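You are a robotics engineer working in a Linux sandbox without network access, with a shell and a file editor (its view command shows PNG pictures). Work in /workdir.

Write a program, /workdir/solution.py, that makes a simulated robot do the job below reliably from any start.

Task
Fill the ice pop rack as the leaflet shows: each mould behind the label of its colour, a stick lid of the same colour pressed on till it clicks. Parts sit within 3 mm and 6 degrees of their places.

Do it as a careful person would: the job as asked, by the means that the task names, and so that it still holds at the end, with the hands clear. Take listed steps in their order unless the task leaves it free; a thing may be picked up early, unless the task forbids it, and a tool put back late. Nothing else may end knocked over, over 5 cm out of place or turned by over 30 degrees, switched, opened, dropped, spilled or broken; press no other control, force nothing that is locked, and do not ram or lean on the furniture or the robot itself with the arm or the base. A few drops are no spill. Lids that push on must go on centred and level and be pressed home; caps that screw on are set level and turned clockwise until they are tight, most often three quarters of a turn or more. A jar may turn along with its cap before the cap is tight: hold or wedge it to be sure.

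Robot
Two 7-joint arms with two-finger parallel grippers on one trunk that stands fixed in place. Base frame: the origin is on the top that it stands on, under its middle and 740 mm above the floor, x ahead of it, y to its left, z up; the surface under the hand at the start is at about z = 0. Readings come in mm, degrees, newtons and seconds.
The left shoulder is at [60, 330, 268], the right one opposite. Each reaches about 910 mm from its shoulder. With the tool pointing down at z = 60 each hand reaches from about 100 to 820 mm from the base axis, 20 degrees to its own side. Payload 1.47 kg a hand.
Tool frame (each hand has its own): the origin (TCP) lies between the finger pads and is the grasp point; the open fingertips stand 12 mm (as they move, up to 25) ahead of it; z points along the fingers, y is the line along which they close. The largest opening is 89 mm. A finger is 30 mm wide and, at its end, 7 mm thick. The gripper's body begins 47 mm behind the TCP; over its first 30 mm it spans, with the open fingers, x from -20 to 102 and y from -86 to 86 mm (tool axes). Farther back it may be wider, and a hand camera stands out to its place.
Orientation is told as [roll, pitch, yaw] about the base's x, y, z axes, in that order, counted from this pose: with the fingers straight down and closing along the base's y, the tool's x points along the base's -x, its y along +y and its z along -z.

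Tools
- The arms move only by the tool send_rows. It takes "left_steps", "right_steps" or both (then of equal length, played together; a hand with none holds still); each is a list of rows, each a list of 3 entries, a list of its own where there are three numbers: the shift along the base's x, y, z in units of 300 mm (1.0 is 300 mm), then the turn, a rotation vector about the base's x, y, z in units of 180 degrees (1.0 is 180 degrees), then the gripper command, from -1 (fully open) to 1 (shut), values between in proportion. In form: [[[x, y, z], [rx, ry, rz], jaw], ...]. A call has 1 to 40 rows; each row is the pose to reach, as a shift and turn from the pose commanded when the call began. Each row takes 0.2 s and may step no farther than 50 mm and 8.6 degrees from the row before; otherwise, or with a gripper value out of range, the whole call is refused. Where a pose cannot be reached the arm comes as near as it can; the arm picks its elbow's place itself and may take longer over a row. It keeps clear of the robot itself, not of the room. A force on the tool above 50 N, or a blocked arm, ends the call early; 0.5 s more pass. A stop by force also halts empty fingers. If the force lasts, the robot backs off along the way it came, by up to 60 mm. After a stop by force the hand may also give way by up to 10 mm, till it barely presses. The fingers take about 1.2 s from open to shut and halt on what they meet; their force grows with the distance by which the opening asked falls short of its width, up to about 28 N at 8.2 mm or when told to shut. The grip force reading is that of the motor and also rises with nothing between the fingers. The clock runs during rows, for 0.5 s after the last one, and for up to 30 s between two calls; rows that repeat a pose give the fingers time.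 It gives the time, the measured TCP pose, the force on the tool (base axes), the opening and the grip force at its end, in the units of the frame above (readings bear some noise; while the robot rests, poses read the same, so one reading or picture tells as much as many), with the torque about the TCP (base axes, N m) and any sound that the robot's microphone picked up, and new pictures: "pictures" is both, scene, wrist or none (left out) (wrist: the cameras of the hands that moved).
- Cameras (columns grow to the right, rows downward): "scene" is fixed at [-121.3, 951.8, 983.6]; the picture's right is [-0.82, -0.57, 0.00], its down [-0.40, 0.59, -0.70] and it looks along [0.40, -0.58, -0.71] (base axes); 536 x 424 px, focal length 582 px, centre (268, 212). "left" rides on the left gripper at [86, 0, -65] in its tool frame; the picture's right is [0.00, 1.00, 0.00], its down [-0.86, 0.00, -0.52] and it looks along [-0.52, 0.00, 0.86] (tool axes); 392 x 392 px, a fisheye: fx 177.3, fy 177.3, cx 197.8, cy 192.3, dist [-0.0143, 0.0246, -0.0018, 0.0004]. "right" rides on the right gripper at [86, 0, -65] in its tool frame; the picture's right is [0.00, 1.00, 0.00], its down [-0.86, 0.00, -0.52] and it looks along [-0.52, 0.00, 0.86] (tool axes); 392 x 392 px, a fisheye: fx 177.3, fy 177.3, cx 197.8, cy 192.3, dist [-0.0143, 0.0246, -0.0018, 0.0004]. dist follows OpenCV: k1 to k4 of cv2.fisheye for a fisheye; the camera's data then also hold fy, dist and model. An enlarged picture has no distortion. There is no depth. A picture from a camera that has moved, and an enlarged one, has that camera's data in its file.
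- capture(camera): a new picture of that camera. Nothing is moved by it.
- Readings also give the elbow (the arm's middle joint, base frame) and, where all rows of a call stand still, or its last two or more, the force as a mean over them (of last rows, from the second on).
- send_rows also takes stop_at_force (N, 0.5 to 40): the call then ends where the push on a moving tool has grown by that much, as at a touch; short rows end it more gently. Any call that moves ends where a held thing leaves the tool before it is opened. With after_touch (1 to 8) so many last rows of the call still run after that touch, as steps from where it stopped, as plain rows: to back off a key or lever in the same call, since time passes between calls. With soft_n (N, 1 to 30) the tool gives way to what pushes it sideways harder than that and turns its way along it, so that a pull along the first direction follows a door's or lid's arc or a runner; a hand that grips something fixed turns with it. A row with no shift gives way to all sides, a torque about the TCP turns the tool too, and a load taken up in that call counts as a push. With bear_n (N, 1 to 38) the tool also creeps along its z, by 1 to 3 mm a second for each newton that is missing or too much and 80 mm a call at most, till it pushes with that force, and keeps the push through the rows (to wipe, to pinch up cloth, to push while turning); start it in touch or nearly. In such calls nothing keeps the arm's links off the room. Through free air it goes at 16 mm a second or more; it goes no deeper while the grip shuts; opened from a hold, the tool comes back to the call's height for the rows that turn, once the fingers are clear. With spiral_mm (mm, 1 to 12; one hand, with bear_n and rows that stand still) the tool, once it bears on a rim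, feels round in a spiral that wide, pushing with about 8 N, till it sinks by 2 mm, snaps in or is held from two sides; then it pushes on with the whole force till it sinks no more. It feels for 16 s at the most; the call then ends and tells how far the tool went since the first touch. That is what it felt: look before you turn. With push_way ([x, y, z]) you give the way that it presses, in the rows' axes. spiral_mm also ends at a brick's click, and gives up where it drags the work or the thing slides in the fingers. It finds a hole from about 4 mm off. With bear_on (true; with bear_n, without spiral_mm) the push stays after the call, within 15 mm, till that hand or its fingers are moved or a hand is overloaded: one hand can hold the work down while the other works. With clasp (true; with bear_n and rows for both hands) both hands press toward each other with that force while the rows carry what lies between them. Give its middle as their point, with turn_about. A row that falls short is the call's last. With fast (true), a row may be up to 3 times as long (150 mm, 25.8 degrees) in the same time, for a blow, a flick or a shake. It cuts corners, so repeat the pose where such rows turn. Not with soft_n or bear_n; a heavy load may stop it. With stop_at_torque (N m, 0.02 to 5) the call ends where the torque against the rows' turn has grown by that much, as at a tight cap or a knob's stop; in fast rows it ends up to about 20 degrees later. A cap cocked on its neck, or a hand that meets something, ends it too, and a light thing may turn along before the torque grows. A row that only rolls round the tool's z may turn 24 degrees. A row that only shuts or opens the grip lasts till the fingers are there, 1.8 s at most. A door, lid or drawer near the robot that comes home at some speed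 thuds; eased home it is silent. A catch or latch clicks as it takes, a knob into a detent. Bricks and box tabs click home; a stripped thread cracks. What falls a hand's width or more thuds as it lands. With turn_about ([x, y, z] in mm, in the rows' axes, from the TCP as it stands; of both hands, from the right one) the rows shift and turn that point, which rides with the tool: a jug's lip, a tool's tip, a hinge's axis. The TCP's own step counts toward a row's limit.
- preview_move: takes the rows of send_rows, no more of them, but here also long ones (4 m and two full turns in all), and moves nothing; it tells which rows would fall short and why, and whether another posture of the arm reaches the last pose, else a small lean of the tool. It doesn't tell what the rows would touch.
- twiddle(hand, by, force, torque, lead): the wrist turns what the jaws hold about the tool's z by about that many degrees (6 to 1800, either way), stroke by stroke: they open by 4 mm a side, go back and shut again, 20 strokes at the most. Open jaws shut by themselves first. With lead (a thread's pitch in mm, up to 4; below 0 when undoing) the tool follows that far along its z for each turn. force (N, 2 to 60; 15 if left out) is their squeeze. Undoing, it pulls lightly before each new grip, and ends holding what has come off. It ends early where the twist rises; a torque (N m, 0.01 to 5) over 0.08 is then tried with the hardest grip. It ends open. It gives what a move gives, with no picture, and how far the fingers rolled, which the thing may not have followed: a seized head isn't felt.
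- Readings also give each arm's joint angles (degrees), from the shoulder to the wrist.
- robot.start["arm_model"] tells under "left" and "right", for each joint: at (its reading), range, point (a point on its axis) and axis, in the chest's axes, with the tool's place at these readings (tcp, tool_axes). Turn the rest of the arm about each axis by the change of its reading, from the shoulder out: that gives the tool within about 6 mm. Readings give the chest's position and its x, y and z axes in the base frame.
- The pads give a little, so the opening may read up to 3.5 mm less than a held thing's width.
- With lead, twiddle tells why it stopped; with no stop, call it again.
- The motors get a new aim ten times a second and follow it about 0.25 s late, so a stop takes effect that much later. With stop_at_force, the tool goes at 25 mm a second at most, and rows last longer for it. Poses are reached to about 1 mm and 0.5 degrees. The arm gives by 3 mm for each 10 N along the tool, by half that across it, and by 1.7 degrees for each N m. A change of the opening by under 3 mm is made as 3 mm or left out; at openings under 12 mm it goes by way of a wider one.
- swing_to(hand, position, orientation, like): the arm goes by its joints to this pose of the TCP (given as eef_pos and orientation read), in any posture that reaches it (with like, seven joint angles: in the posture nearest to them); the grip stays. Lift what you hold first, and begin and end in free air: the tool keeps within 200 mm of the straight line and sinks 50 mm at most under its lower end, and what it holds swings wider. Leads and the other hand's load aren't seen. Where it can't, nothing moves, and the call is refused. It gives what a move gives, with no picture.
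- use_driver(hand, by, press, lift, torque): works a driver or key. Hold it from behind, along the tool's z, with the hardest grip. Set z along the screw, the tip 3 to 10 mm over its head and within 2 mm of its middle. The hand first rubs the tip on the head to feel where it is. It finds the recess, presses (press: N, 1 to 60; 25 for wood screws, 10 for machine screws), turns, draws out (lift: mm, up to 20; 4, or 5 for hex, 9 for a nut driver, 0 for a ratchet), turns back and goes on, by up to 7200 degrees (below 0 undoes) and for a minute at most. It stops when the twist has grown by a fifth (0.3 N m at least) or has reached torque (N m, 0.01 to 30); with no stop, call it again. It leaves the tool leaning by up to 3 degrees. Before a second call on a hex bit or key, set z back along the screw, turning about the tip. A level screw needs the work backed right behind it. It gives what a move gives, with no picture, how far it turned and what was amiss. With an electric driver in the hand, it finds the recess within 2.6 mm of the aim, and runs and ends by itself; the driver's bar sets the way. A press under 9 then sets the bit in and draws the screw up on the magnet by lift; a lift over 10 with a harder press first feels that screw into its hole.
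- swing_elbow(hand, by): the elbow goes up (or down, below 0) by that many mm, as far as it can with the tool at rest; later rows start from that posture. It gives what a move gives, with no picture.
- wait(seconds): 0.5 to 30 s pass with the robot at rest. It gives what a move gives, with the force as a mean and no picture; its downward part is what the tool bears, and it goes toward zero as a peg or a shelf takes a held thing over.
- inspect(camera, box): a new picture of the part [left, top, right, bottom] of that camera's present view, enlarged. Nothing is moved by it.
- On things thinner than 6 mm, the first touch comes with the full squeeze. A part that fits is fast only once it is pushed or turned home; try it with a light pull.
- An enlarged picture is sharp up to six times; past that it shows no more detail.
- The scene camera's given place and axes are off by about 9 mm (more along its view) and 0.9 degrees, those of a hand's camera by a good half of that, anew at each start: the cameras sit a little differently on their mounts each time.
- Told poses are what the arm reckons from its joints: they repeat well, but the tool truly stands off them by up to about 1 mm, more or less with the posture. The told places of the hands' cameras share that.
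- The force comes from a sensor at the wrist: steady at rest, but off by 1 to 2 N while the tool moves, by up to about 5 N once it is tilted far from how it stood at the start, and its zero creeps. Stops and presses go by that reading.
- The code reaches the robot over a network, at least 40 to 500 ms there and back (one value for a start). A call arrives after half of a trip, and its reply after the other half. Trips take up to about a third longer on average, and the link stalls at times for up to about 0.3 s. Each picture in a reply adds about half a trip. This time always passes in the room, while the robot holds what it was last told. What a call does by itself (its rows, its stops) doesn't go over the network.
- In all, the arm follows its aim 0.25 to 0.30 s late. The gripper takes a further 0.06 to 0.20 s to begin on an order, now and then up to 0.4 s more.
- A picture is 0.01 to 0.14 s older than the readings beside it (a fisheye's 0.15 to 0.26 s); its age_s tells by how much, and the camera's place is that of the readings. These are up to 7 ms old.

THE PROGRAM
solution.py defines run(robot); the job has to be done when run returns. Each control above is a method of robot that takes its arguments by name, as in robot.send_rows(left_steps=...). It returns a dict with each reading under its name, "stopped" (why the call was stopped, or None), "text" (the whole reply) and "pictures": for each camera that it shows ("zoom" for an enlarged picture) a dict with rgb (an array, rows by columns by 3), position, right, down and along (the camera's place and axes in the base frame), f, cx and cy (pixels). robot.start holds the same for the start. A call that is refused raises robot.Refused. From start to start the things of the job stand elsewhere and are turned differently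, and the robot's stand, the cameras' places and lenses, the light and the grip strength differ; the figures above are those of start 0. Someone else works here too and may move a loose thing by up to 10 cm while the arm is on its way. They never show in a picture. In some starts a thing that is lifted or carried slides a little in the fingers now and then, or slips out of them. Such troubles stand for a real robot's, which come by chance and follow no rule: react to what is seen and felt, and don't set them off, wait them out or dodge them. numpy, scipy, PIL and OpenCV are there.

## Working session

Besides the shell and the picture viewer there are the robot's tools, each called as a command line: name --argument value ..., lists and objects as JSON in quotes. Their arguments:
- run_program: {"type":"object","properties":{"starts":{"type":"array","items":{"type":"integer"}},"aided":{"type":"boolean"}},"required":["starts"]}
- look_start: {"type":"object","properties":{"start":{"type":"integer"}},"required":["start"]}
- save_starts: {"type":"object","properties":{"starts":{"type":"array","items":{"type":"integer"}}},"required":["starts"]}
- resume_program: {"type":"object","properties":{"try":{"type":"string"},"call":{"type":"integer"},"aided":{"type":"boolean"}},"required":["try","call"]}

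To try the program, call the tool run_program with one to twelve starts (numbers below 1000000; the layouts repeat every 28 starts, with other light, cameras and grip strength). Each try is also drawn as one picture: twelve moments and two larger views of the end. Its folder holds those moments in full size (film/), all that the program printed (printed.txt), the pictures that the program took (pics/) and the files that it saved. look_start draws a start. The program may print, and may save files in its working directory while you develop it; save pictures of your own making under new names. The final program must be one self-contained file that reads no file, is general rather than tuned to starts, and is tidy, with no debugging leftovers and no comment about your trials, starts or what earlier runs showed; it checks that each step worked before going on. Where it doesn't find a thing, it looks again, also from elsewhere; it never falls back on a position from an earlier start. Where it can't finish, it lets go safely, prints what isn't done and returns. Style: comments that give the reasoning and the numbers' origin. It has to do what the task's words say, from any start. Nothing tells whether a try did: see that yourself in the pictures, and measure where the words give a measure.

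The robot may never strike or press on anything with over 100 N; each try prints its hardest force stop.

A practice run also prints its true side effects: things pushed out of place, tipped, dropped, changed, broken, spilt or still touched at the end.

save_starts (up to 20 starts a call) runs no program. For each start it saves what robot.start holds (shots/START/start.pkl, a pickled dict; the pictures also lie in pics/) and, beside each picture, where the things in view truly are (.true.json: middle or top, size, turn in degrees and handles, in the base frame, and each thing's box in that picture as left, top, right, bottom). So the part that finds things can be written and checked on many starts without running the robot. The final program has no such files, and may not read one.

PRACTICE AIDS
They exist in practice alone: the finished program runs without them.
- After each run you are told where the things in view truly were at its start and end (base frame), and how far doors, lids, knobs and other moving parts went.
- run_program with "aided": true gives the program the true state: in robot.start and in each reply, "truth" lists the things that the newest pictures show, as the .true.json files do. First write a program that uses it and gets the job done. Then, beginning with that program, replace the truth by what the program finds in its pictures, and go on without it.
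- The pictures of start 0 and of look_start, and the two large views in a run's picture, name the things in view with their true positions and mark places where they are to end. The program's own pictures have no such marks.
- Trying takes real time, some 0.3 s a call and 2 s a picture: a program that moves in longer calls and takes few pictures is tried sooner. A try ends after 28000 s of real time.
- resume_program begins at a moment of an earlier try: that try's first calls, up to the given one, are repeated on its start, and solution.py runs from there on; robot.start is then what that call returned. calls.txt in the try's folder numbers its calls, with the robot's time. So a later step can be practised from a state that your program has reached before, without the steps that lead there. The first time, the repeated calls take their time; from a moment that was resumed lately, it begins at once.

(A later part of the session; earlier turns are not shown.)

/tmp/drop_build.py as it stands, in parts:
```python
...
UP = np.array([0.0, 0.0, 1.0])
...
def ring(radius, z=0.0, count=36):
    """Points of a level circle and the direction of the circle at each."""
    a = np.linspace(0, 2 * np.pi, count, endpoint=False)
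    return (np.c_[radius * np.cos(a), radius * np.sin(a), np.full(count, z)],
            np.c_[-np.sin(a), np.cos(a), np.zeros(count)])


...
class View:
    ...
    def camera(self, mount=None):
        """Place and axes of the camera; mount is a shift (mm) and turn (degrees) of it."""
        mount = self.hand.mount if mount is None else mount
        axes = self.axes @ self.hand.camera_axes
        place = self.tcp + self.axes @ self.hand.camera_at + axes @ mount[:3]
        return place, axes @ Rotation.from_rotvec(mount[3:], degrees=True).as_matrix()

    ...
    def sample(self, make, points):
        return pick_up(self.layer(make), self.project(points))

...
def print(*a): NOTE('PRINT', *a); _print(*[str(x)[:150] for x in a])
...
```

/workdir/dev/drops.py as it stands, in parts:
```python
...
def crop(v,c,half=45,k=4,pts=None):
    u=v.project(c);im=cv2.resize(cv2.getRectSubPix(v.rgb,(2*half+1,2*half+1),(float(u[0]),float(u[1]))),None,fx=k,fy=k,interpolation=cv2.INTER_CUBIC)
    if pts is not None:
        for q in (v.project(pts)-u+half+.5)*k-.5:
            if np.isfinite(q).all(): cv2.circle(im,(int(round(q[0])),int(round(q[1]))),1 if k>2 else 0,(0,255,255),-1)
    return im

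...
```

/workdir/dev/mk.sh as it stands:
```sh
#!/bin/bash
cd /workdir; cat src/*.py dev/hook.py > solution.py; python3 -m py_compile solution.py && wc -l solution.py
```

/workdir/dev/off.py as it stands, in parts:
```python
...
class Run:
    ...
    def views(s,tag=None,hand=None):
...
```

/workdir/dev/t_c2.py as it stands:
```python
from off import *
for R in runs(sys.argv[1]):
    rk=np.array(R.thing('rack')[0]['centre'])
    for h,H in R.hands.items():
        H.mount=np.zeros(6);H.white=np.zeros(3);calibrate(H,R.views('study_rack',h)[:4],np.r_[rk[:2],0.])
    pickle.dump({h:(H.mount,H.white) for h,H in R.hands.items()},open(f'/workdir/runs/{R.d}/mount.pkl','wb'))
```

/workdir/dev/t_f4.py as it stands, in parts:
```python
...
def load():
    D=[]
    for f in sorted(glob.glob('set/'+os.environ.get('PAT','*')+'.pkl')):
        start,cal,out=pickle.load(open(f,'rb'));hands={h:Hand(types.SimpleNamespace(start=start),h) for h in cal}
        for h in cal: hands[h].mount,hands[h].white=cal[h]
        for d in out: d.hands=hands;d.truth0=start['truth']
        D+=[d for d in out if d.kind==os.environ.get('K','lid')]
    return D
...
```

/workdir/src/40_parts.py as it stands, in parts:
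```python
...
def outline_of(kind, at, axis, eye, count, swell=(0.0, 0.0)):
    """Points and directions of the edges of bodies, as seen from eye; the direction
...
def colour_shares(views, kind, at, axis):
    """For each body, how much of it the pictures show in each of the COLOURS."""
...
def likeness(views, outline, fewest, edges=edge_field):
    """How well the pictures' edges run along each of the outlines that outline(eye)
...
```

```bash
cd /workdir; ls runs/021_start140/pics/*.png | sed 's/.*\///' | sed -n 14,34p | tr '\n' ' '; sed -n 20,36p runs/021_start140/calls.txt | cut -c1-150; cat > dev/lastpics.py <<'E'
import sys,glob,cv2,numpy as np
ims=[]
for d in sorted(glob.glob('/workdir/runs/'+sys.argv[1])):
    f=sorted(glob.glob(d+'/pics/*.png'))[-2];im=cv2.imread(f)[70:290,86:306].copy();cv2.putText(im,d.split('start')[-1],(3,16),0,0.6,(0,255,255),2);ims.append(im)
ims+=[np.zeros_like(ims[0])]*(-len(ims)%min(6,len(ims)))
cv2.imwrite('/workdir/dev/v.png',np.vstack([np.hstack(ims[i:i+6]) for i in range(0,len(ims),6)]))
E
python3 dev/lastpics.py '021_*'
```

```text
022_right.png 024_right.png 025_right.png 027_right.png 028_right.png 033_left.png 035_left.png 038_left.png 042_left.png 044_left.png 047_left.png 050_left.png 052_left.png 055_left.png 058_left.png 060_left.png 063_left.png 067_left.png 069_left.png 071_left.png 075_left.png 20 91.0 s preview_move
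21 95.2 s send_rows
22 95.6 s preview_move
23 101.0 s send_rows
24 101.2 s preview_move
25 106.6 s send_rows
26 125.4 s preview_move
27 128.1 s send_rows
28 128.2 s preview_move
29 133.7 s send_rows
30 133.8 s preview_move
31 139.3 s send_rows
32 145.5 s preview_move
33 148.2 s send_rows
34 148.3 s preview_move
35 153.8 s send_rows
36 153.9 s preview_move
```

View /workdir/dev/v.png

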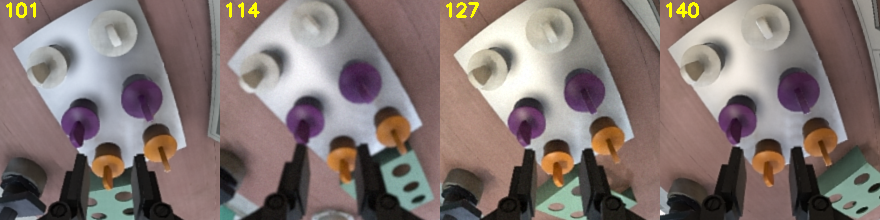

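```bash
cd /workdir && dev/mk.sh
```

```text
1520 solution.py
```

run_program --starts '[140]' --aided true

```text
start 140: the program ran to its end; ended at 622 s after 287 calls; force stops 0; side effects: none; picture: runs/022_start140/film.png
truly, at the start (base frame, mm): white ice pop mould middle [446.0, 453.0, 34.0], turned -86.0 degrees; white ice pop mould middle [170.0, 384.0, 34.0], turned -80.0 degrees; purple ice pop mould middle [296.0, 327.0, 34.0], turned -2.0 degrees; purple ice pop mould middle [431.0, 372.0, 34.0], turned -82.0 degrees; orange ice pop mould middle [286.0, 421.0, 34.0], turned -53.0 degrees; orange ice pop mould middle [361.0, 467.0, 34.0], turned -97.0 degrees; white stick lid middle [388.0, -238.0, 51.0], turned -65.0 degrees; white stick lid middle [400.0, -89.0, 51.0], turned -65.0 degrees; purple stick lid middle [456.0, -206.0, 51.0], turned -65.0 degrees; purple stick lid middle [360.0, -180.0, 51.0], turned -65.0 degrees; orange stick lid middle [332.0, -121.0, 51.0], turned -65.0 degrees; orange stick lid middle [428.0, -147.0, 51.0], turned -65.0 degrees; leaflet middle [575.0, 186.0, 133.0], turned -91.0 degrees; stick drainer middle [394.0, -164.0, 27.0], turned -65.0 degrees; ice pop rack middle [310.0, 150.0, 25.0], turned -90.0 degrees
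truly, at the end (base frame, mm): white ice pop mould middle [348.0, 228.0, 43.0], turned -83.0 degrees; white ice pop mould middle [271.0, 227.0, 43.0], turned -73.0 degrees; purple ice pop mould middle [271.0, 149.0, 43.0], turned -8.0 degrees; purple ice pop mould middle [349.0, 150.0, 43.0], turned -74.0 degrees; orange ice pop mould middle [270.0, 72.0, 43.0], turned -57.0 degrees; orange ice pop mould middle [348.0, 73.0, 43.0], turned -101.0 degrees; white stick lid middle [348.0, 228.0, 74.0], turned -90.0 degrees; white stick lid middle [271.0, 227.0, 74.0], turned -90.0 degrees; purple stick lid middle [271.0, 149.0, 74.0], turned -90.0 degrees; purple stick lid middle [349.0, 150.0, 74.0], turned -90.0 degrees; orange stick lid middle [348.0, 73.0, 74.0], turned -90.0 degrees; orange stick lid middle [270.0, 72.0, 74.0], turned -90.0 degrees; stick drainer middle [393.0, -164.0, 27.0], turned -65.0 degrees; ice pop rack middle [310.0, 150.0, 25.0], turned -90.0 degrees
the white mould isn't between the fingers; trying again
all done: six moulds are in place with their lids clicked on
```

```bash
cd /workdir && awk '{n=substr($1,2)+0} n<=260' runs/022_start140/notes.txt | grep -E "white|PRINT|touch|rack s" | grep -v "lid" | sed -E 's/ +/ /g; s/np.float64//g; s/\.0//g' | cut -c1-120 | head -50
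```

```text
#3 rack search 0.82 [306. 149. 0.]
#10 seen mould white [445.2 454.5 67. ] 0.68 0.86 0.25
#10 seen mould white [170.7 381. 67. ] 0.53 0.88 0.25
#18 seen mould white [ 387.2 -239.8 67. ] 0.47 0.96 0.25
#18 labels ['white', 'purple', 'orange'] [((393.5755310058594, -162.57200622558594, 25.495010375976562), array([ 73.5821
#22 seen mould white [445.4 454.8 67. ] 0.8 0.99 0.25
#23 grasp the white mould [445.4 454.8 73.1 87. 0. ]
#33 touch 0.2 [-0.2 -0.1 0. ] 42
#35 in place mould 0 1 white 0.63 0.82 [-0.1 -1.4 0. ]
#49 touch 0.8 [ 0. -0.5 0.6] 40.9
#65 touch 0.7 [-0.3 -0.2 0.6] 41.6
#72 seen mould white [171.1 383.6 67. ] 0.64 0.75 0.25
#73 grasp the white mould [173. 384.5 71.4 203.3 -20. ]
#75 PRINT the white mould isn't between the fingers; trying again
#90 seen mould white [171.1 382.9 67. ] 0.87 0.91 0.25
#91 grasp the white mould [172.1 385.3 70.5 68.3 25. ]
#101 touch 4.6 [-0.1 -0.8 0.1] 42
#103 in place mould 3 1 white 0.79 0.88 [0.8 3. 0. ]
#117 touch 1 [ 0. -0.1 0.2] 42
#133 touch 1.5 [-0.1 -0.1 0.1] 42
#150 touch 1.6 [0.1 0.1 0.2] 6.6
#172 touch 0.8 [0. 0. 0.5] 6.6
#195 touch 1.4 [0.3 0.1 0.7] 6.6
#211 seen mould white [398.4 -87. 67. ] 0.93 1 0.25
#222 touch 2.5 [0.3 0.3 0.7] 6.6
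#246 touch 2 [ 0.1 -0.1 0.6] 6.6
```

```bash
cd /workdir && grep -E "^#(18|211) +seen" runs/022_start140/notes.txt | grep white | sed -E 's/ +/ /g'; python3 - <<'E'
import glob,cv2,json,numpy as np
F=sorted(glob.glob('/workdir/runs/021_start140/pics/*.png'))
ims=[]
for f in F[12:40]:
    j=json.load(open(f[:-4]+'.json'));im=cv2.resize(cv2.imread(f)[40:340,46:346],(200,200),interpolation=cv2.INTER_AREA)
    cv2.putText(im,f.split('/')[-1][:5]+str([round(x) for x in j['position']]).replace(' ',''),(2,14),0,0.45,(0,255,255),1);ims.append(im)
cv2.imwrite('/workdir/dev/v.png',np.vstack([np.hstack(ims[i:i+7]) for i in range(0,28,7)]))
E
```

```text
#18 seen mould white [ 387.2 -239.8 67. ] 0.47 0.96 0.25
#18 seen lid white [ 387.8 -237.7 58. ] 0.88 1.0 0.51
#18 seen lid white [399.4 -87.5 58. ] 0.79 1.0 0.37
#211 seen mould white [398.4 -87. 67. ] 0.93 1.0 0.25
#211 seen lid white [399.1 -88.2 58. ] 0.88 1.0 0.44
```

View /workdir/dev/v.png

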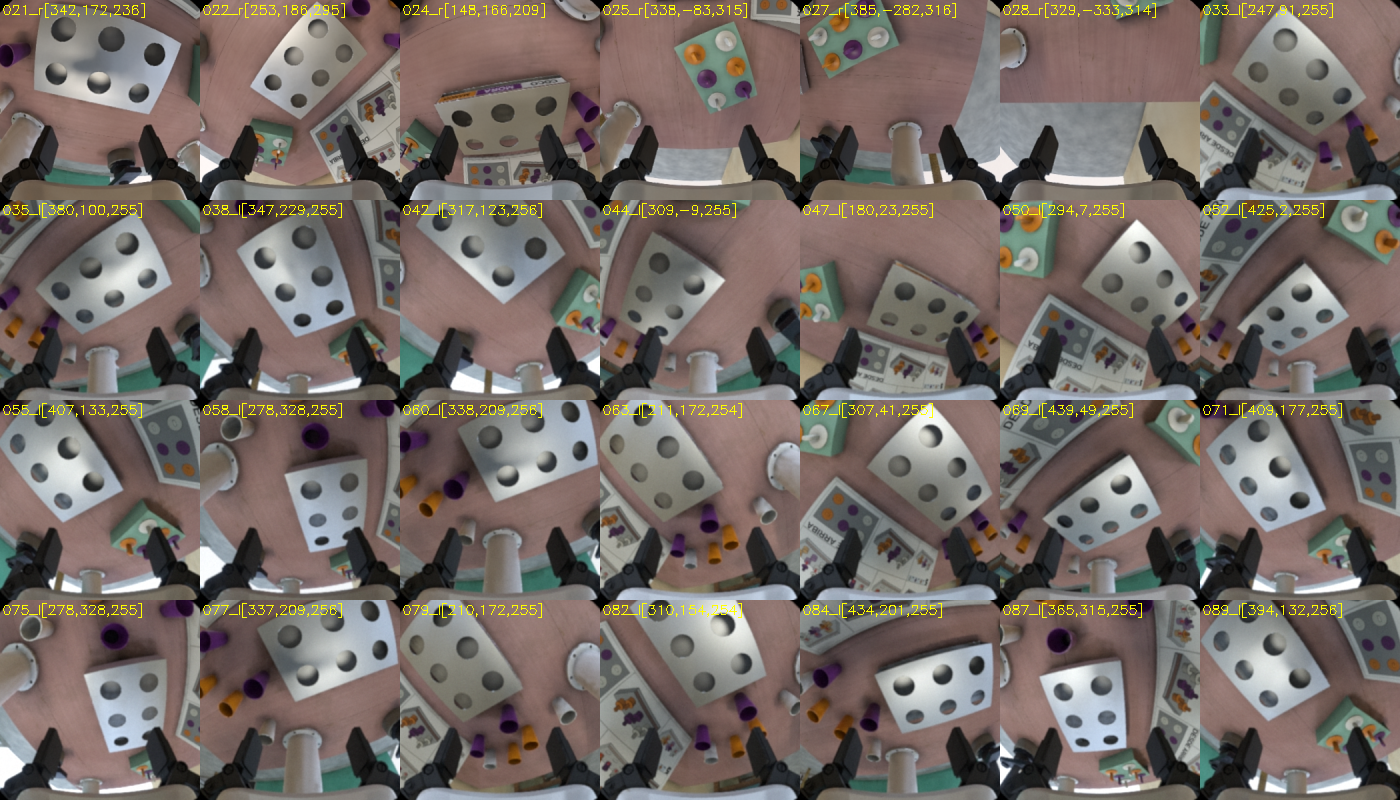

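```bash
cd /workdir/dev && export OMP_NUM_THREADS=1 OPENBLAS_NUM_THREADS=1; timeout 100 python3 t_c2.py '022_*'; cat > t_x.py <<'E'
from drops import *
R=Run('022_start140');a=np.array([170,384,67.]);ims=[]
for v in [v for v in R.views() if v.i in (8,9,10,72,75,90)]:
    P,Dr=outline_of('mould',a,UP,v.camera()[0],32);P=P[np.isfinite(Dr[:,0])]
    c=v.sample(smoothed,a+ring(17,-7,8)[0]);print(v.i,colour_shares([v],'mould',a,UP).round(2),'red',(c[:,0]-c[:,1]).round(2),'blue',np.nanmean(c[:,2]-c[:,1]).round(2),round(float(likeness([v],lambda e:outline_of('mould',a,UP,e,20),14)),2))
    ims.append(crop(v,a-20*UP,40,3) if v.i!=75 else crop(v,a-20*UP,80,1.5,a+ring(17,-7,8)[0])[:243,:243])
ims=[cv2.resize(i,(243,243)) for i in ims]
cv2.imwrite('v.png',np.hstack(ims)[...,::-1])
E
timeout 100 python3 t_x.py
```

```text
8 [0. 0. 0.] red [nan nan nan nan nan nan nan nan] blue nan 0.37
9 [1. 0. 0.] red [ 0.08  0.04 -0.01 -0.    0.02  0.06  0.03  0.06] blue -0.01 0.48
10 [0.98 0.   0.  ] red [ 0.06  0.03  0.   -0.01  0.04  0.04  0.    0.02] blue -0.02 0.56
72 [1. 0. 0.] red [ 0.08  0.06  0.01 -0.01  0.04  0.02  0.01  0.04] blue -0.04 0.65
75 [0.5 0.  0. ] red [ 0.15  0.1   0.11  0.03 -0.    0.02  0.01  0.14] blue -0.08 0.53
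90 [1. 0. 0.] red [-0.01 -0.04 -0.02 -0.03  0.03 -0.01  0.    0.01] blue 0.01 0.86
```

View /workdir/dev/v.png

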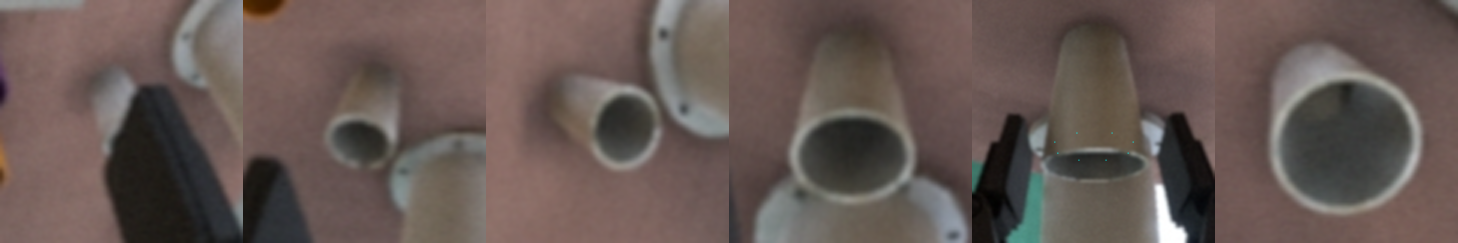

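```bash
cd /workdir && ls src dev && wc -l src/*.py && cat dev/final.sh dev/mk.sh
```

```text
dev:
base.py
cam0.py
drop.py
drop0.py
drops.py
endchk.py
final.sh
fit0.py
held.pkl
hook.py
lastpics.py
lg.py
m0.png
m12.png
m16.png
m20.png
m24.png
m4.png
m8.png
mk.sh
mkheld.py
mkset.py
mont.py
moved.py
off.py
pp.py
set
show.py
side.py
skel.py
sum.py
t_b.py
t_c2.py
t_cal.py
t_col.py
t_f.py
t_f2.py
t_f3.py
t_f4.py
t_g.py
t_h.py
t_held.py
t_k.py
t_m.py
t_o.py
t_p.py
t_s.py
t_st.py
t_x.py
t_y.py
tr.py
v.png
v1.png

src:
00_head.py
10_motion.py
20_view.py
30_rack.py
40_parts.py
45_fallen.py
48_scene.py
50_job.py
   37 src/00_head.py
  177 src/10_motion.py
  180 src/20_view.py
   78 src/30_rack.py
  177 src/40_parts.py
  110 src/45_fallen.py
  228 src/48_scene.py
  505 src/50_job.py
 1492 total
#!/bin/bash
cd /workdir; cat src/*.py | grep -v '^ *NOTE(' | python3 -c "
import sys,re
s=sys.stdin.read()
s=re.sub(r'\n+(# -{20,} [^\n]*)\n+',r'\n\n\n\1\n\n',s)
sys.stdout.write(s)" > solution.py; python3 -m py_compile solution.py && wc solution.py; grep -c NOTE solution.py
#!/bin/bash
cd /workdir; cat src/*.py dev/hook.py > solution.py; python3 -m py_compile solution.py && wc -l solution.py
```

```bash
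cd /workdir && cat src/0*.py src/1*.py src/2*.py
```

```text
"""Fills the ice pop rack: six moulds behind the labels of their colours, then six lids clicked on.

Everything is found with the hand cameras, by matching the outlines of the things to the
edges in the pictures. Each camera is first calibrated on the empty rack. A part is looked
at from near by before it is taken, again in the fingers over its hole, and once more in
its place; the last stretch of each move stops at a light touch. A part that has been
moved or has fallen is searched for, set upright and then placed like the others.

Lengths are in mm and angles in degrees, in the base frame unless said otherwise.
"""
import itertools

import cv2
import numpy as np
from scipy.optimize import least_squares
from scipy.spatial.transform import Rotation

# Sizes of the parts (mm), measured on them with the hand cameras.
RACK_HALF, RACK_TOP = (80.0, 122.0), 49.0
HOLE_RADIUS, PITCH = 20.6, 78.0
# Holes in the rack's axes: back row, then front row, each from left to right.
HOLES = [(x * PITCH / 2, y * PITCH) for x in (1, -1) for y in (1, 0, -1)]

COLOURS = ("white", "purple", "orange")
# The round bodies, as top radius, bottom radius and length. Of a seated mould
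# only what stands above the plate shows; a lid's body is its disc.
BODY = {"mould": (22.0, 17.0, 67.0), "seated": (22.0, 20.2, 27.0), "lid": (23.5, 23.5, 4.3)}
MOUTH = 19.5                            # a mould's inner radius at its rim
HANDLE = [(6.0, 1.0), (9.2, 29.0), (4.6, 35.0)]     # half its width, at heights over the disc
HANDLE_THICK = 6.6
PLUG = (18.0, 10.0)                     # its radius, and its end's depth under the top of the disc
STICK, STICK_HALF = 51.0, 5.5           # from the top of the disc to its end; half its width
# Height of a mould's rim and of a disc's top: at the start, and at home in the rack.
STANDING = {"mould": 67.0, "lid": 58.0}
HOME = {"mould": 76.0, "lid": 81.0}


# ---------------------------------------------------------------- the hands

DOWN = np.diag([-1.0, 1.0, -1.0])       # tool axes at orientation [0, 0, 0]
UP = np.array([0.0, 0.0, 1.0])
OPEN = 89.0                             # largest opening
SHOULDER_HEIGHT = 268.0


def turn(yaw, pitch=0.0):
    """Rotation by pitch about y, then by yaw about z (degrees)."""
    return Rotation.from_euler("yz", [pitch, yaw], degrees=True).as_matrix()


def pose(point, yaw, lean=0.0):
    """A hand pose: x, y, z, yaw, lean. The fingers always close along a level
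    line; lean tips the tool about that line, and above 0 it lifts the camera."""
    return np.array([*point, yaw, lean], float)


def axes_of(p):
    return turn(p[3], p[4]) @ DOWN


def shifted(p, by):
    return pose(p[:3] + by, p[3], p[4])


def raised(p, z):
    return pose([p[0], p[1], z], p[3], p[4])


def wrap(angle, period=360.0):
    return (angle + period / 2) % period - period / 2


def fingertip(gap):
    """How far the fingertips stand ahead of the TCP. The fingers swing on
    55 mm links, which gives the stated 12 mm when open and 25 mm at most."""
    return np.sqrt(55.0 ** 2 - (gap / 2 - 9.0) ** 2) - 30.0


class Hand:
    """One arm with its gripper and camera."""

    def __init__(self, robot, name):
        self.robot, self.name = robot, name
        self.side = 1 if name == "left" else -1
        self.shoulder = np.array(robot.start["arm_model"][name]["point"][0][:2])
        self.mount = np.zeros(6)        # correction to the camera's stated mount
        self.white = np.zeros(3)        # logarithm of the colour that its camera gives to grey
        self.asked_gap = OPEN
        self.heard = ""
        self.aim = np.zeros(5)
        self.read(robot.start)
        # The yaw is counted on through full turns so that the wrist is never
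        # sent across its stop: the last joint is at 0 with the camera pointing
        # away from the shoulder, and turns with the yaw (mirrored on the right).
        self.aim[3] = self.easy_yaw(self.tcp) + self.side * robot.start[name + "_joint angles"][6]
        self.aim = self.measured()
        shot = robot.start["pictures"][name]
        self.camera_at = (np.array(shot["position"]) - self.tcp) @ self.axes
        stated = self.axes.T @ np.array([shot["right"], shot["down"], shot["along"]]).T
        self.camera_axes = Rotation.from_matrix(stated).as_matrix()

    def read(self, reply):
        self.tcp = np.array(reply[self.name + "_eef_pos"], float)
        self.angles = reply[self.name + "_orientation"]
        self.axes = Rotation.from_euler("xyz", self.angles, degrees=True).as_matrix() @ DOWN
        self.force = np.array(reply.get(self.name + "_mean force") or reply[self.name + "_wrist_force"], float)
        self.gap = reply[self.name + "_finger_gap"]
        self.elbow = np.array(reply[self.name + "_elbow"], float)
        self.heard += reply.get("heard") or ""

    def measured(self):
        return pose(self.tcp, self.aim[3] + wrap(self.angles[2] - self.aim[3]), self.angles[1])

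    def easy_yaw(self, point):
        """The yaw at which the wrist is in the middle of its range at this point."""
        dx, dy = point[:2] - self.shoulder
        return np.degrees(np.arctan2(dy, dx)) + 180.0 * self.side

    def cramped(self, p, spare=10.0):
        """By how much the wrist would be too near the shoulder for the arm's usual
        posture. It lies 247 mm behind the TCP and 76 mm off the tool's axis, and
        the folded elbow keeps it 140 mm away (from the arm's model)."""
        along = axes_of(p)[:, 2]
        gap = np.r_[self.shoulder, SHOULDER_HEIGHT] - (p[:3] - 247.0 * along)
        ahead = gap @ along
        return max(0.0, 140.0 + spare - np.hypot(ahead, max(np.linalg.norm(gap - ahead * along) - 76.0, 0.0)))

    def route(self, goal, height):
        """Up to height, across and down to goal, keeping the hand 190 mm (its own
        width and the column's) from the axis of its shoulder on the way across."""
        start, end = raised(self.aim, max(self.aim[2], height)), raised(goal, max(goal[2], height))
        across = np.linspace(start, end, 5)
        out = across[:, :2] - self.shoulder
        radius = np.linalg.norm(out, axis=1, keepdims=True)
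        if radius.min() > 190.0 or np.linalg.norm((end - start) / [30, 30, 300, 30, 30]) < 1.0:
            return [start, end, goal]
        across[:, :2] = self.shoulder + out * np.maximum(1.0, 190.0 / radius)
        return [start, *across, end, goal]

    def _row(self, p):
        spin = Rotation.from_matrix(axes_of(p) @ axes_of(self.aim).T).as_rotvec()
        if abs(p[3] - self.aim[3]) > 90 and spin[2] * (p[3] - self.aim[3]) < 0:
            spin *= 1 - 2 * np.pi / np.linalg.norm(spin)        # the long way round
        jaw = 1.0 - 2.0 * min(self.asked_gap, OPEN) / OPEN
        return [((p[:3] - self.aim[:3]) / 300.0).tolist(), (spin / np.pi).tolist(), jaw]

    def reaches(self, path):
        """Whether the arm could follow this path from where it stands."""
        rows, last = [], self.aim
        for p in path:
            parts = int(abs(p[3] - last[3]) // 80) + 1      # keeps the sense of a long turn
            rows += [self._row(last + (p - last) * (i + 1) / parts) for i in range(parts)]
            last = p
        try:
            return "fall short" not in self.robot.preview_move(**{self.name + "_steps": rows})["text"]
        except self.robot.Refused:
            return False

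    def move(self, path, gap=None, step=36.0, guard=None, rest=0, look=False, pressing=False):
        """Goes through the poses of path at up to step mm a row. Returns why it
        was stopped, or None. With look, self.view is a picture from the end pose."""
        if gap is not None:
            self.asked_gap = gap
        points, last = [], self.aim
        for p in path:
            length = max(np.linalg.norm(p[:3] - last[:3]) / step, np.linalg.norm(p[3:] - last[3:]) / 8.0)
            if length < 1e-3 and len(path) > 1:
                continue
            ease = 0.0 if guard or pressing else 0.5        # gentle starts and stops for what is held
            t = np.linspace(0.0, 1.0, max(1, int(np.ceil(length * (1 + ease)))) + 1)[1:]
            points += [last + (p - last) * s for s in t - ease * np.sin(2 * np.pi * t) / (2 * np.pi)]
            last = p
        # A picture is up to 0.26 s old and the arm 0.3 s late: stand still for it.
        points += [last] * max(rest, 1 if look or not points else 0)
        while points:
            # A call takes 40 rows, and a rotation vector less than half a turn.
            count = next((i for i, p in enumerate(points[:40]) if abs(p[3] - self.aim[3]) > 160), 40)
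            now, points = points[:count], points[count:]
            options = {self.name + "_steps": [self._row(p) for p in now]}
            if guard:
                options["stop_at_force"] = guard
            if look and not points:
                options["pictures"] = "wrist"
            reply = self.robot.send_rows(**options)
            self.aim = now[-1]
            self.read(reply)
            if reply["stopped"]:
                self.aim = self.measured()
                return reply["stopped"]
        if not pressing:
            # Rows count from the commanded pose; taking over the measured one in
            # free air keeps small errors from adding up.
            missed = np.linalg.norm(self.tcp - self.aim[:3])
            self.aim = self.measured()
            if missed > 8.0:
                return "fell short"
        if look:
            self.view = self.picture(reply["pictures"].get(self.name))
        return None

    def grip(self, gap, pressing=False):
        return self.move([self.aim], gap=gap, pressing=pressing)

    def lift_elbow(self):
        """Work far across leaves the elbow swung aside; near the shoulder it has to be up."""
        try:
            self.read(self.robot.swing_elbow(hand=self.name, by=200))
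            self.aim = self.measured()
        except self.robot.Refused:
            pass                        # it is up already

    def picture(self, shot=None):
        shot = shot or self.robot.capture(camera=self.name)["pictures"][self.name]
        return View(shot, self)

# ---------------------------------------------------------------- pictures

def ring(radius, z=0.0, count=36):
    """Points of a level circle and the direction of the circle at each."""
    a = np.linspace(0, 2 * np.pi, count, endpoint=False)
    return (np.c_[radius * np.cos(a), radius * np.sin(a), np.full(count, z)],
            np.c_[-np.sin(a), np.cos(a), np.zeros(count)])


def line(a, b, count):
    """Points between a and b, and the line's direction at each."""
    a, b = np.array(a, float), np.array(b, float)
    t = (np.arange(count)[:, None] + 0.5) / count
    return a + t * (b - a), np.tile((b - a) / np.linalg.norm(b - a), (count, 1))


def join(pieces):
    return np.concatenate([p for p, _ in pieces], -2), np.concatenate([t for _, t in pieces], -2)


def box(x, y, z):
    """The eight corners of a box, from its three ranges."""
    return np.array([[a, b, c] for a in x for b in y for c in z], float)


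def gripper_blocks(gap):
    """Convex pieces of the gripper in tool axes: per finger its pad and its
    knuckle, then the body. Sizes are from the robot's description and pictures."""
    tip, half, blocks = fingertip(gap), gap / 2, []
    for s in (-1, 1):
        def level(back, thick, wide=15.0, inner=0.0):
            return box([-wide, wide], [s * (half + inner), s * (half + thick)], [tip - back])
        blocks.append(np.vstack([level(0, 7), level(36, 15)]))
        blocks.append(np.vstack([level(36, 15), level(48, 27), level(62, 42), level(72, 42)]))
    blocks.append(box([-24, 28], [-66, 66], [-54, -110]))
    return blocks


def pick_up(image, uv):
    """Values of an image between its pixels; NaN outside."""
    flat = np.nan_to_num(uv.reshape(-1, 2), nan=-9.0).astype(np.float32)
    count = len(flat)
    flat = np.resize(flat, (-(-count // 1024), 1024, 2))        # remap wants sides under 32768
    out = cv2.remap(image, flat, None, cv2.INTER_LINEAR,
                    borderMode=cv2.BORDER_CONSTANT, borderValue=(np.nan,) * 4)
    return out.reshape(-1, *image.shape[2:])[:count].reshape(*uv.shape[:-1], *image.shape[2:])


def smoothed(log_rgb):
    return cv2.GaussianBlur(log_rgb, (3, 3), 0.7)


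def colour_maps(log_rgb):
    """One map per entry of COLOURS. Red and blue are taken relative to green and to
    the rack's bare metal; the limits lie midway between the parts' colours and the top's."""
    r, g, b = cv2.split(smoothed(log_rgb))
    red, blue = r - g, b - g
    return np.dstack([(abs(red) < 0.11) & (abs(blue) < 0.15), (red > 0.1) & (blue > 0.17), (red > 0.25) & (blue < -0.3)])


def edge_field(log_rgb, blur=1.0):
    """Per pixel the direction of the edge as a doubled angle (so that its sign
    doesn't count), with a length that levels off at 1 for any clear edge."""
    smooth = cv2.GaussianBlur(log_rgb, (0, 0), blur)
    gx, gy = (cv2.Sobel(smooth, cv2.CV_32F, *d, scale=blur / 8) for d in ((1, 0), (0, 1)))
    xx, yy, xy = (gx * gx).sum(2), (gy * gy).sum(2), (gx * gy).sum(2)
    return np.nan_to_num(np.dstack([xx - yy, 2 * xy]) / (xx + yy + 0.04 ** 2)[..., None])


class View:
    """A picture from a hand's camera with the pose that the hand had."""

    def __init__(self, shot, hand):
        self.hand, self.tcp, self.axes = hand, hand.tcp, hand.axes
        self.focal = np.array([shot["f"], shot.get("fy", shot["f"])])
        self.centre = np.array([shot["cx"], shot["cy"]])
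        self.dist = shot["dist"] if shot.get("model") == "fisheye" else None
        # Logarithms make edges and colours independent of how bright the light is;
        # the added 8 keeps the grain of dark pixels from counting as either.
        self.log = np.log(shot["rgb"].astype(np.float32) + 8.0)
        self.gap = hand.gap
        self.cache = {}

    def camera(self, mount=None):
        """Place and axes of the camera; mount is a shift (mm) and turn (degrees) of it."""
        mount = self.hand.mount if mount is None else mount
        axes = self.axes @ self.hand.camera_axes
        place = self.tcp + self.axes @ self.hand.camera_at + axes @ mount[:3]
        return place, axes @ Rotation.from_rotvec(mount[3:], degrees=True).as_matrix()

    def project(self, points, mount=None):
        place, axes = self.camera(mount)
        q = (points - place) @ axes
        off = np.hypot(q[..., 0], q[..., 1]) + 1e-9
        angle = np.arctan2(off, q[..., 2])
        if self.dist is None:
            radius = np.tan(np.minimum(angle, 1.5))
        else:
            radius = angle * np.polyval([*self.dist[::-1], 1.0], angle ** 2)
        return self.centre + self.focal * q[..., :2] * (radius / off)[..., None]

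    def normals(self, points, directions, mount=None):
        """Where outline points lie in the picture, and the outline's normal there."""
        uv = self.project(points, mount)
        along = self.project(points + 0.5 * directions, mount) - uv
        along /= np.linalg.norm(along, axis=-1, keepdims=True) + 1e-9
        return uv, along[..., ::-1] * [1, -1]

    def paint(self, blocks):
        """A mask of the pixels that these convex pieces cover."""
        mask = np.zeros(self.log.shape[:2], np.uint8)
        for corners in blocks:
            # Straight edges bend in a fisheye, so points between the corners are added.
            between = (corners[:, None] + corners[None]).reshape(-1, 3) / 2 if len(corners) <= 16 else corners
            hull = cv2.convexHull(np.round(self.project(between) * 8).astype(np.int32))
            cv2.fillConvexPoly(mask, hull, 1, shift=3)
        return mask

    def layer(self, make):
        """make(logarithmic picture), with NaN on the gripper and outside the lens's circle."""
        key = (make, *self.hand.mount, *self.hand.white)
        if key not in self.cache:
            hidden = self.paint([self.tcp + b @ self.axes.T for b in gripper_blocks(self.gap)])
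            if self.dist is not None:
                rows, columns = np.indices(hidden.shape)
                middle = np.array(hidden.shape) / 2
                hidden[np.hypot(rows - middle[0], columns - middle[1]) > 0.97 * middle[0]] = 1
            image = make(self.log - self.hand.white.astype(np.float32))
            self.cache[key] = np.where(hidden[..., None] > 0, np.nan, image).astype(np.float32)
        return self.cache[key]

    def sample(self, make, points):
        return pick_up(self.layer(make), self.project(points))

    def top_view(self, make, middle, half, z, pixel):
        """A layer as it lies on the level plane at z: rows along x, columns along y."""
        xs, ys = (m + np.arange(-h, h + 1e-6, pixel) for m, h in zip(middle, half))
        return self.sample(make, np.stack(np.broadcast_arrays(xs[:, None], ys[None], z), -1)), xs, ys

    def edges_near(self, uv, normal, reach):
        """The clearest edge within reach pixels of each point, along its normal.
        Returns the edges' places, whether one was found, and whether the point is in view."""
        steps = np.arange(-reach - 0.5, reach + 0.51, 0.25)
        profile = pick_up(self.layer(smoothed), uv[:, None] + steps[None, :, None] * normal[:, None])
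        # In square roots of the brightness an edge's steepest point is about its true place.
        profile = np.exp(profile / 2)
        profile /= profile.mean((1, 2), keepdims=True)
        slope = 2 * np.linalg.norm(profile[:, 4:] - profile[:, :-4], axis=2)
        seen = np.isfinite(slope).all(1)
        slope, steps = np.nan_to_num(slope), steps[2:-2]
        peak = np.zeros_like(slope)
        peak[:, 1:-1] = slope[:, 1:-1] * ((slope[:, 1:-1] >= slope[:, 2:]) & (slope[:, 1:-1] >= slope[:, :-2]))
        best = (peak * np.exp(-0.5 * (steps / reach) ** 2)).argmax(1)
        found = seen & (peak[np.arange(len(uv)), best] > 0.05)      # 5 % a pixel is above the grain
        return uv + steps[best, None] * normal, found, seen


def fit_outline(views, outline, guess, spread, reaches, mount_of=lambda x: None):
    """Moves the numbers in guess, each known to about spread, till outline(x, view)
    lies on the pictures' edges. Returns them and, per view, the share of the
    outline in view that lies within a pixel of an edge."""
    x = guess = np.array(guess, float)
    for reach in reaches:
        targets = []
        for view in views:
            uv, normal = view.normals(*outline(x, view), mount_of(x))
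            targets.append((view, normal, *view.edges_near(uv, normal, reach)))

        def misses(y):
            return [((view.project(outline(y, view)[0], mount_of(y)) - edge) * normal).sum(1)[found]
                    for view, normal, edge, found, _ in targets]

        def costs(y):
            # Far misses are other things' edges and count for little; what was known before counts in full.
            scale, miss = max(0.5, reach / 4), np.concatenate(misses(y))
            return np.r_[np.sign(miss) * scale * np.sqrt(np.log1p((miss / scale) ** 2)), 0.5 * (y - guess) / spread]

        x = least_squares(costs, x, x_scale=spread, max_nfev=12).x
    return x, [(np.abs(m) < 1.0).sum() / max(t[4].sum(), 12) for m, t in zip(misses(x), targets)]
```

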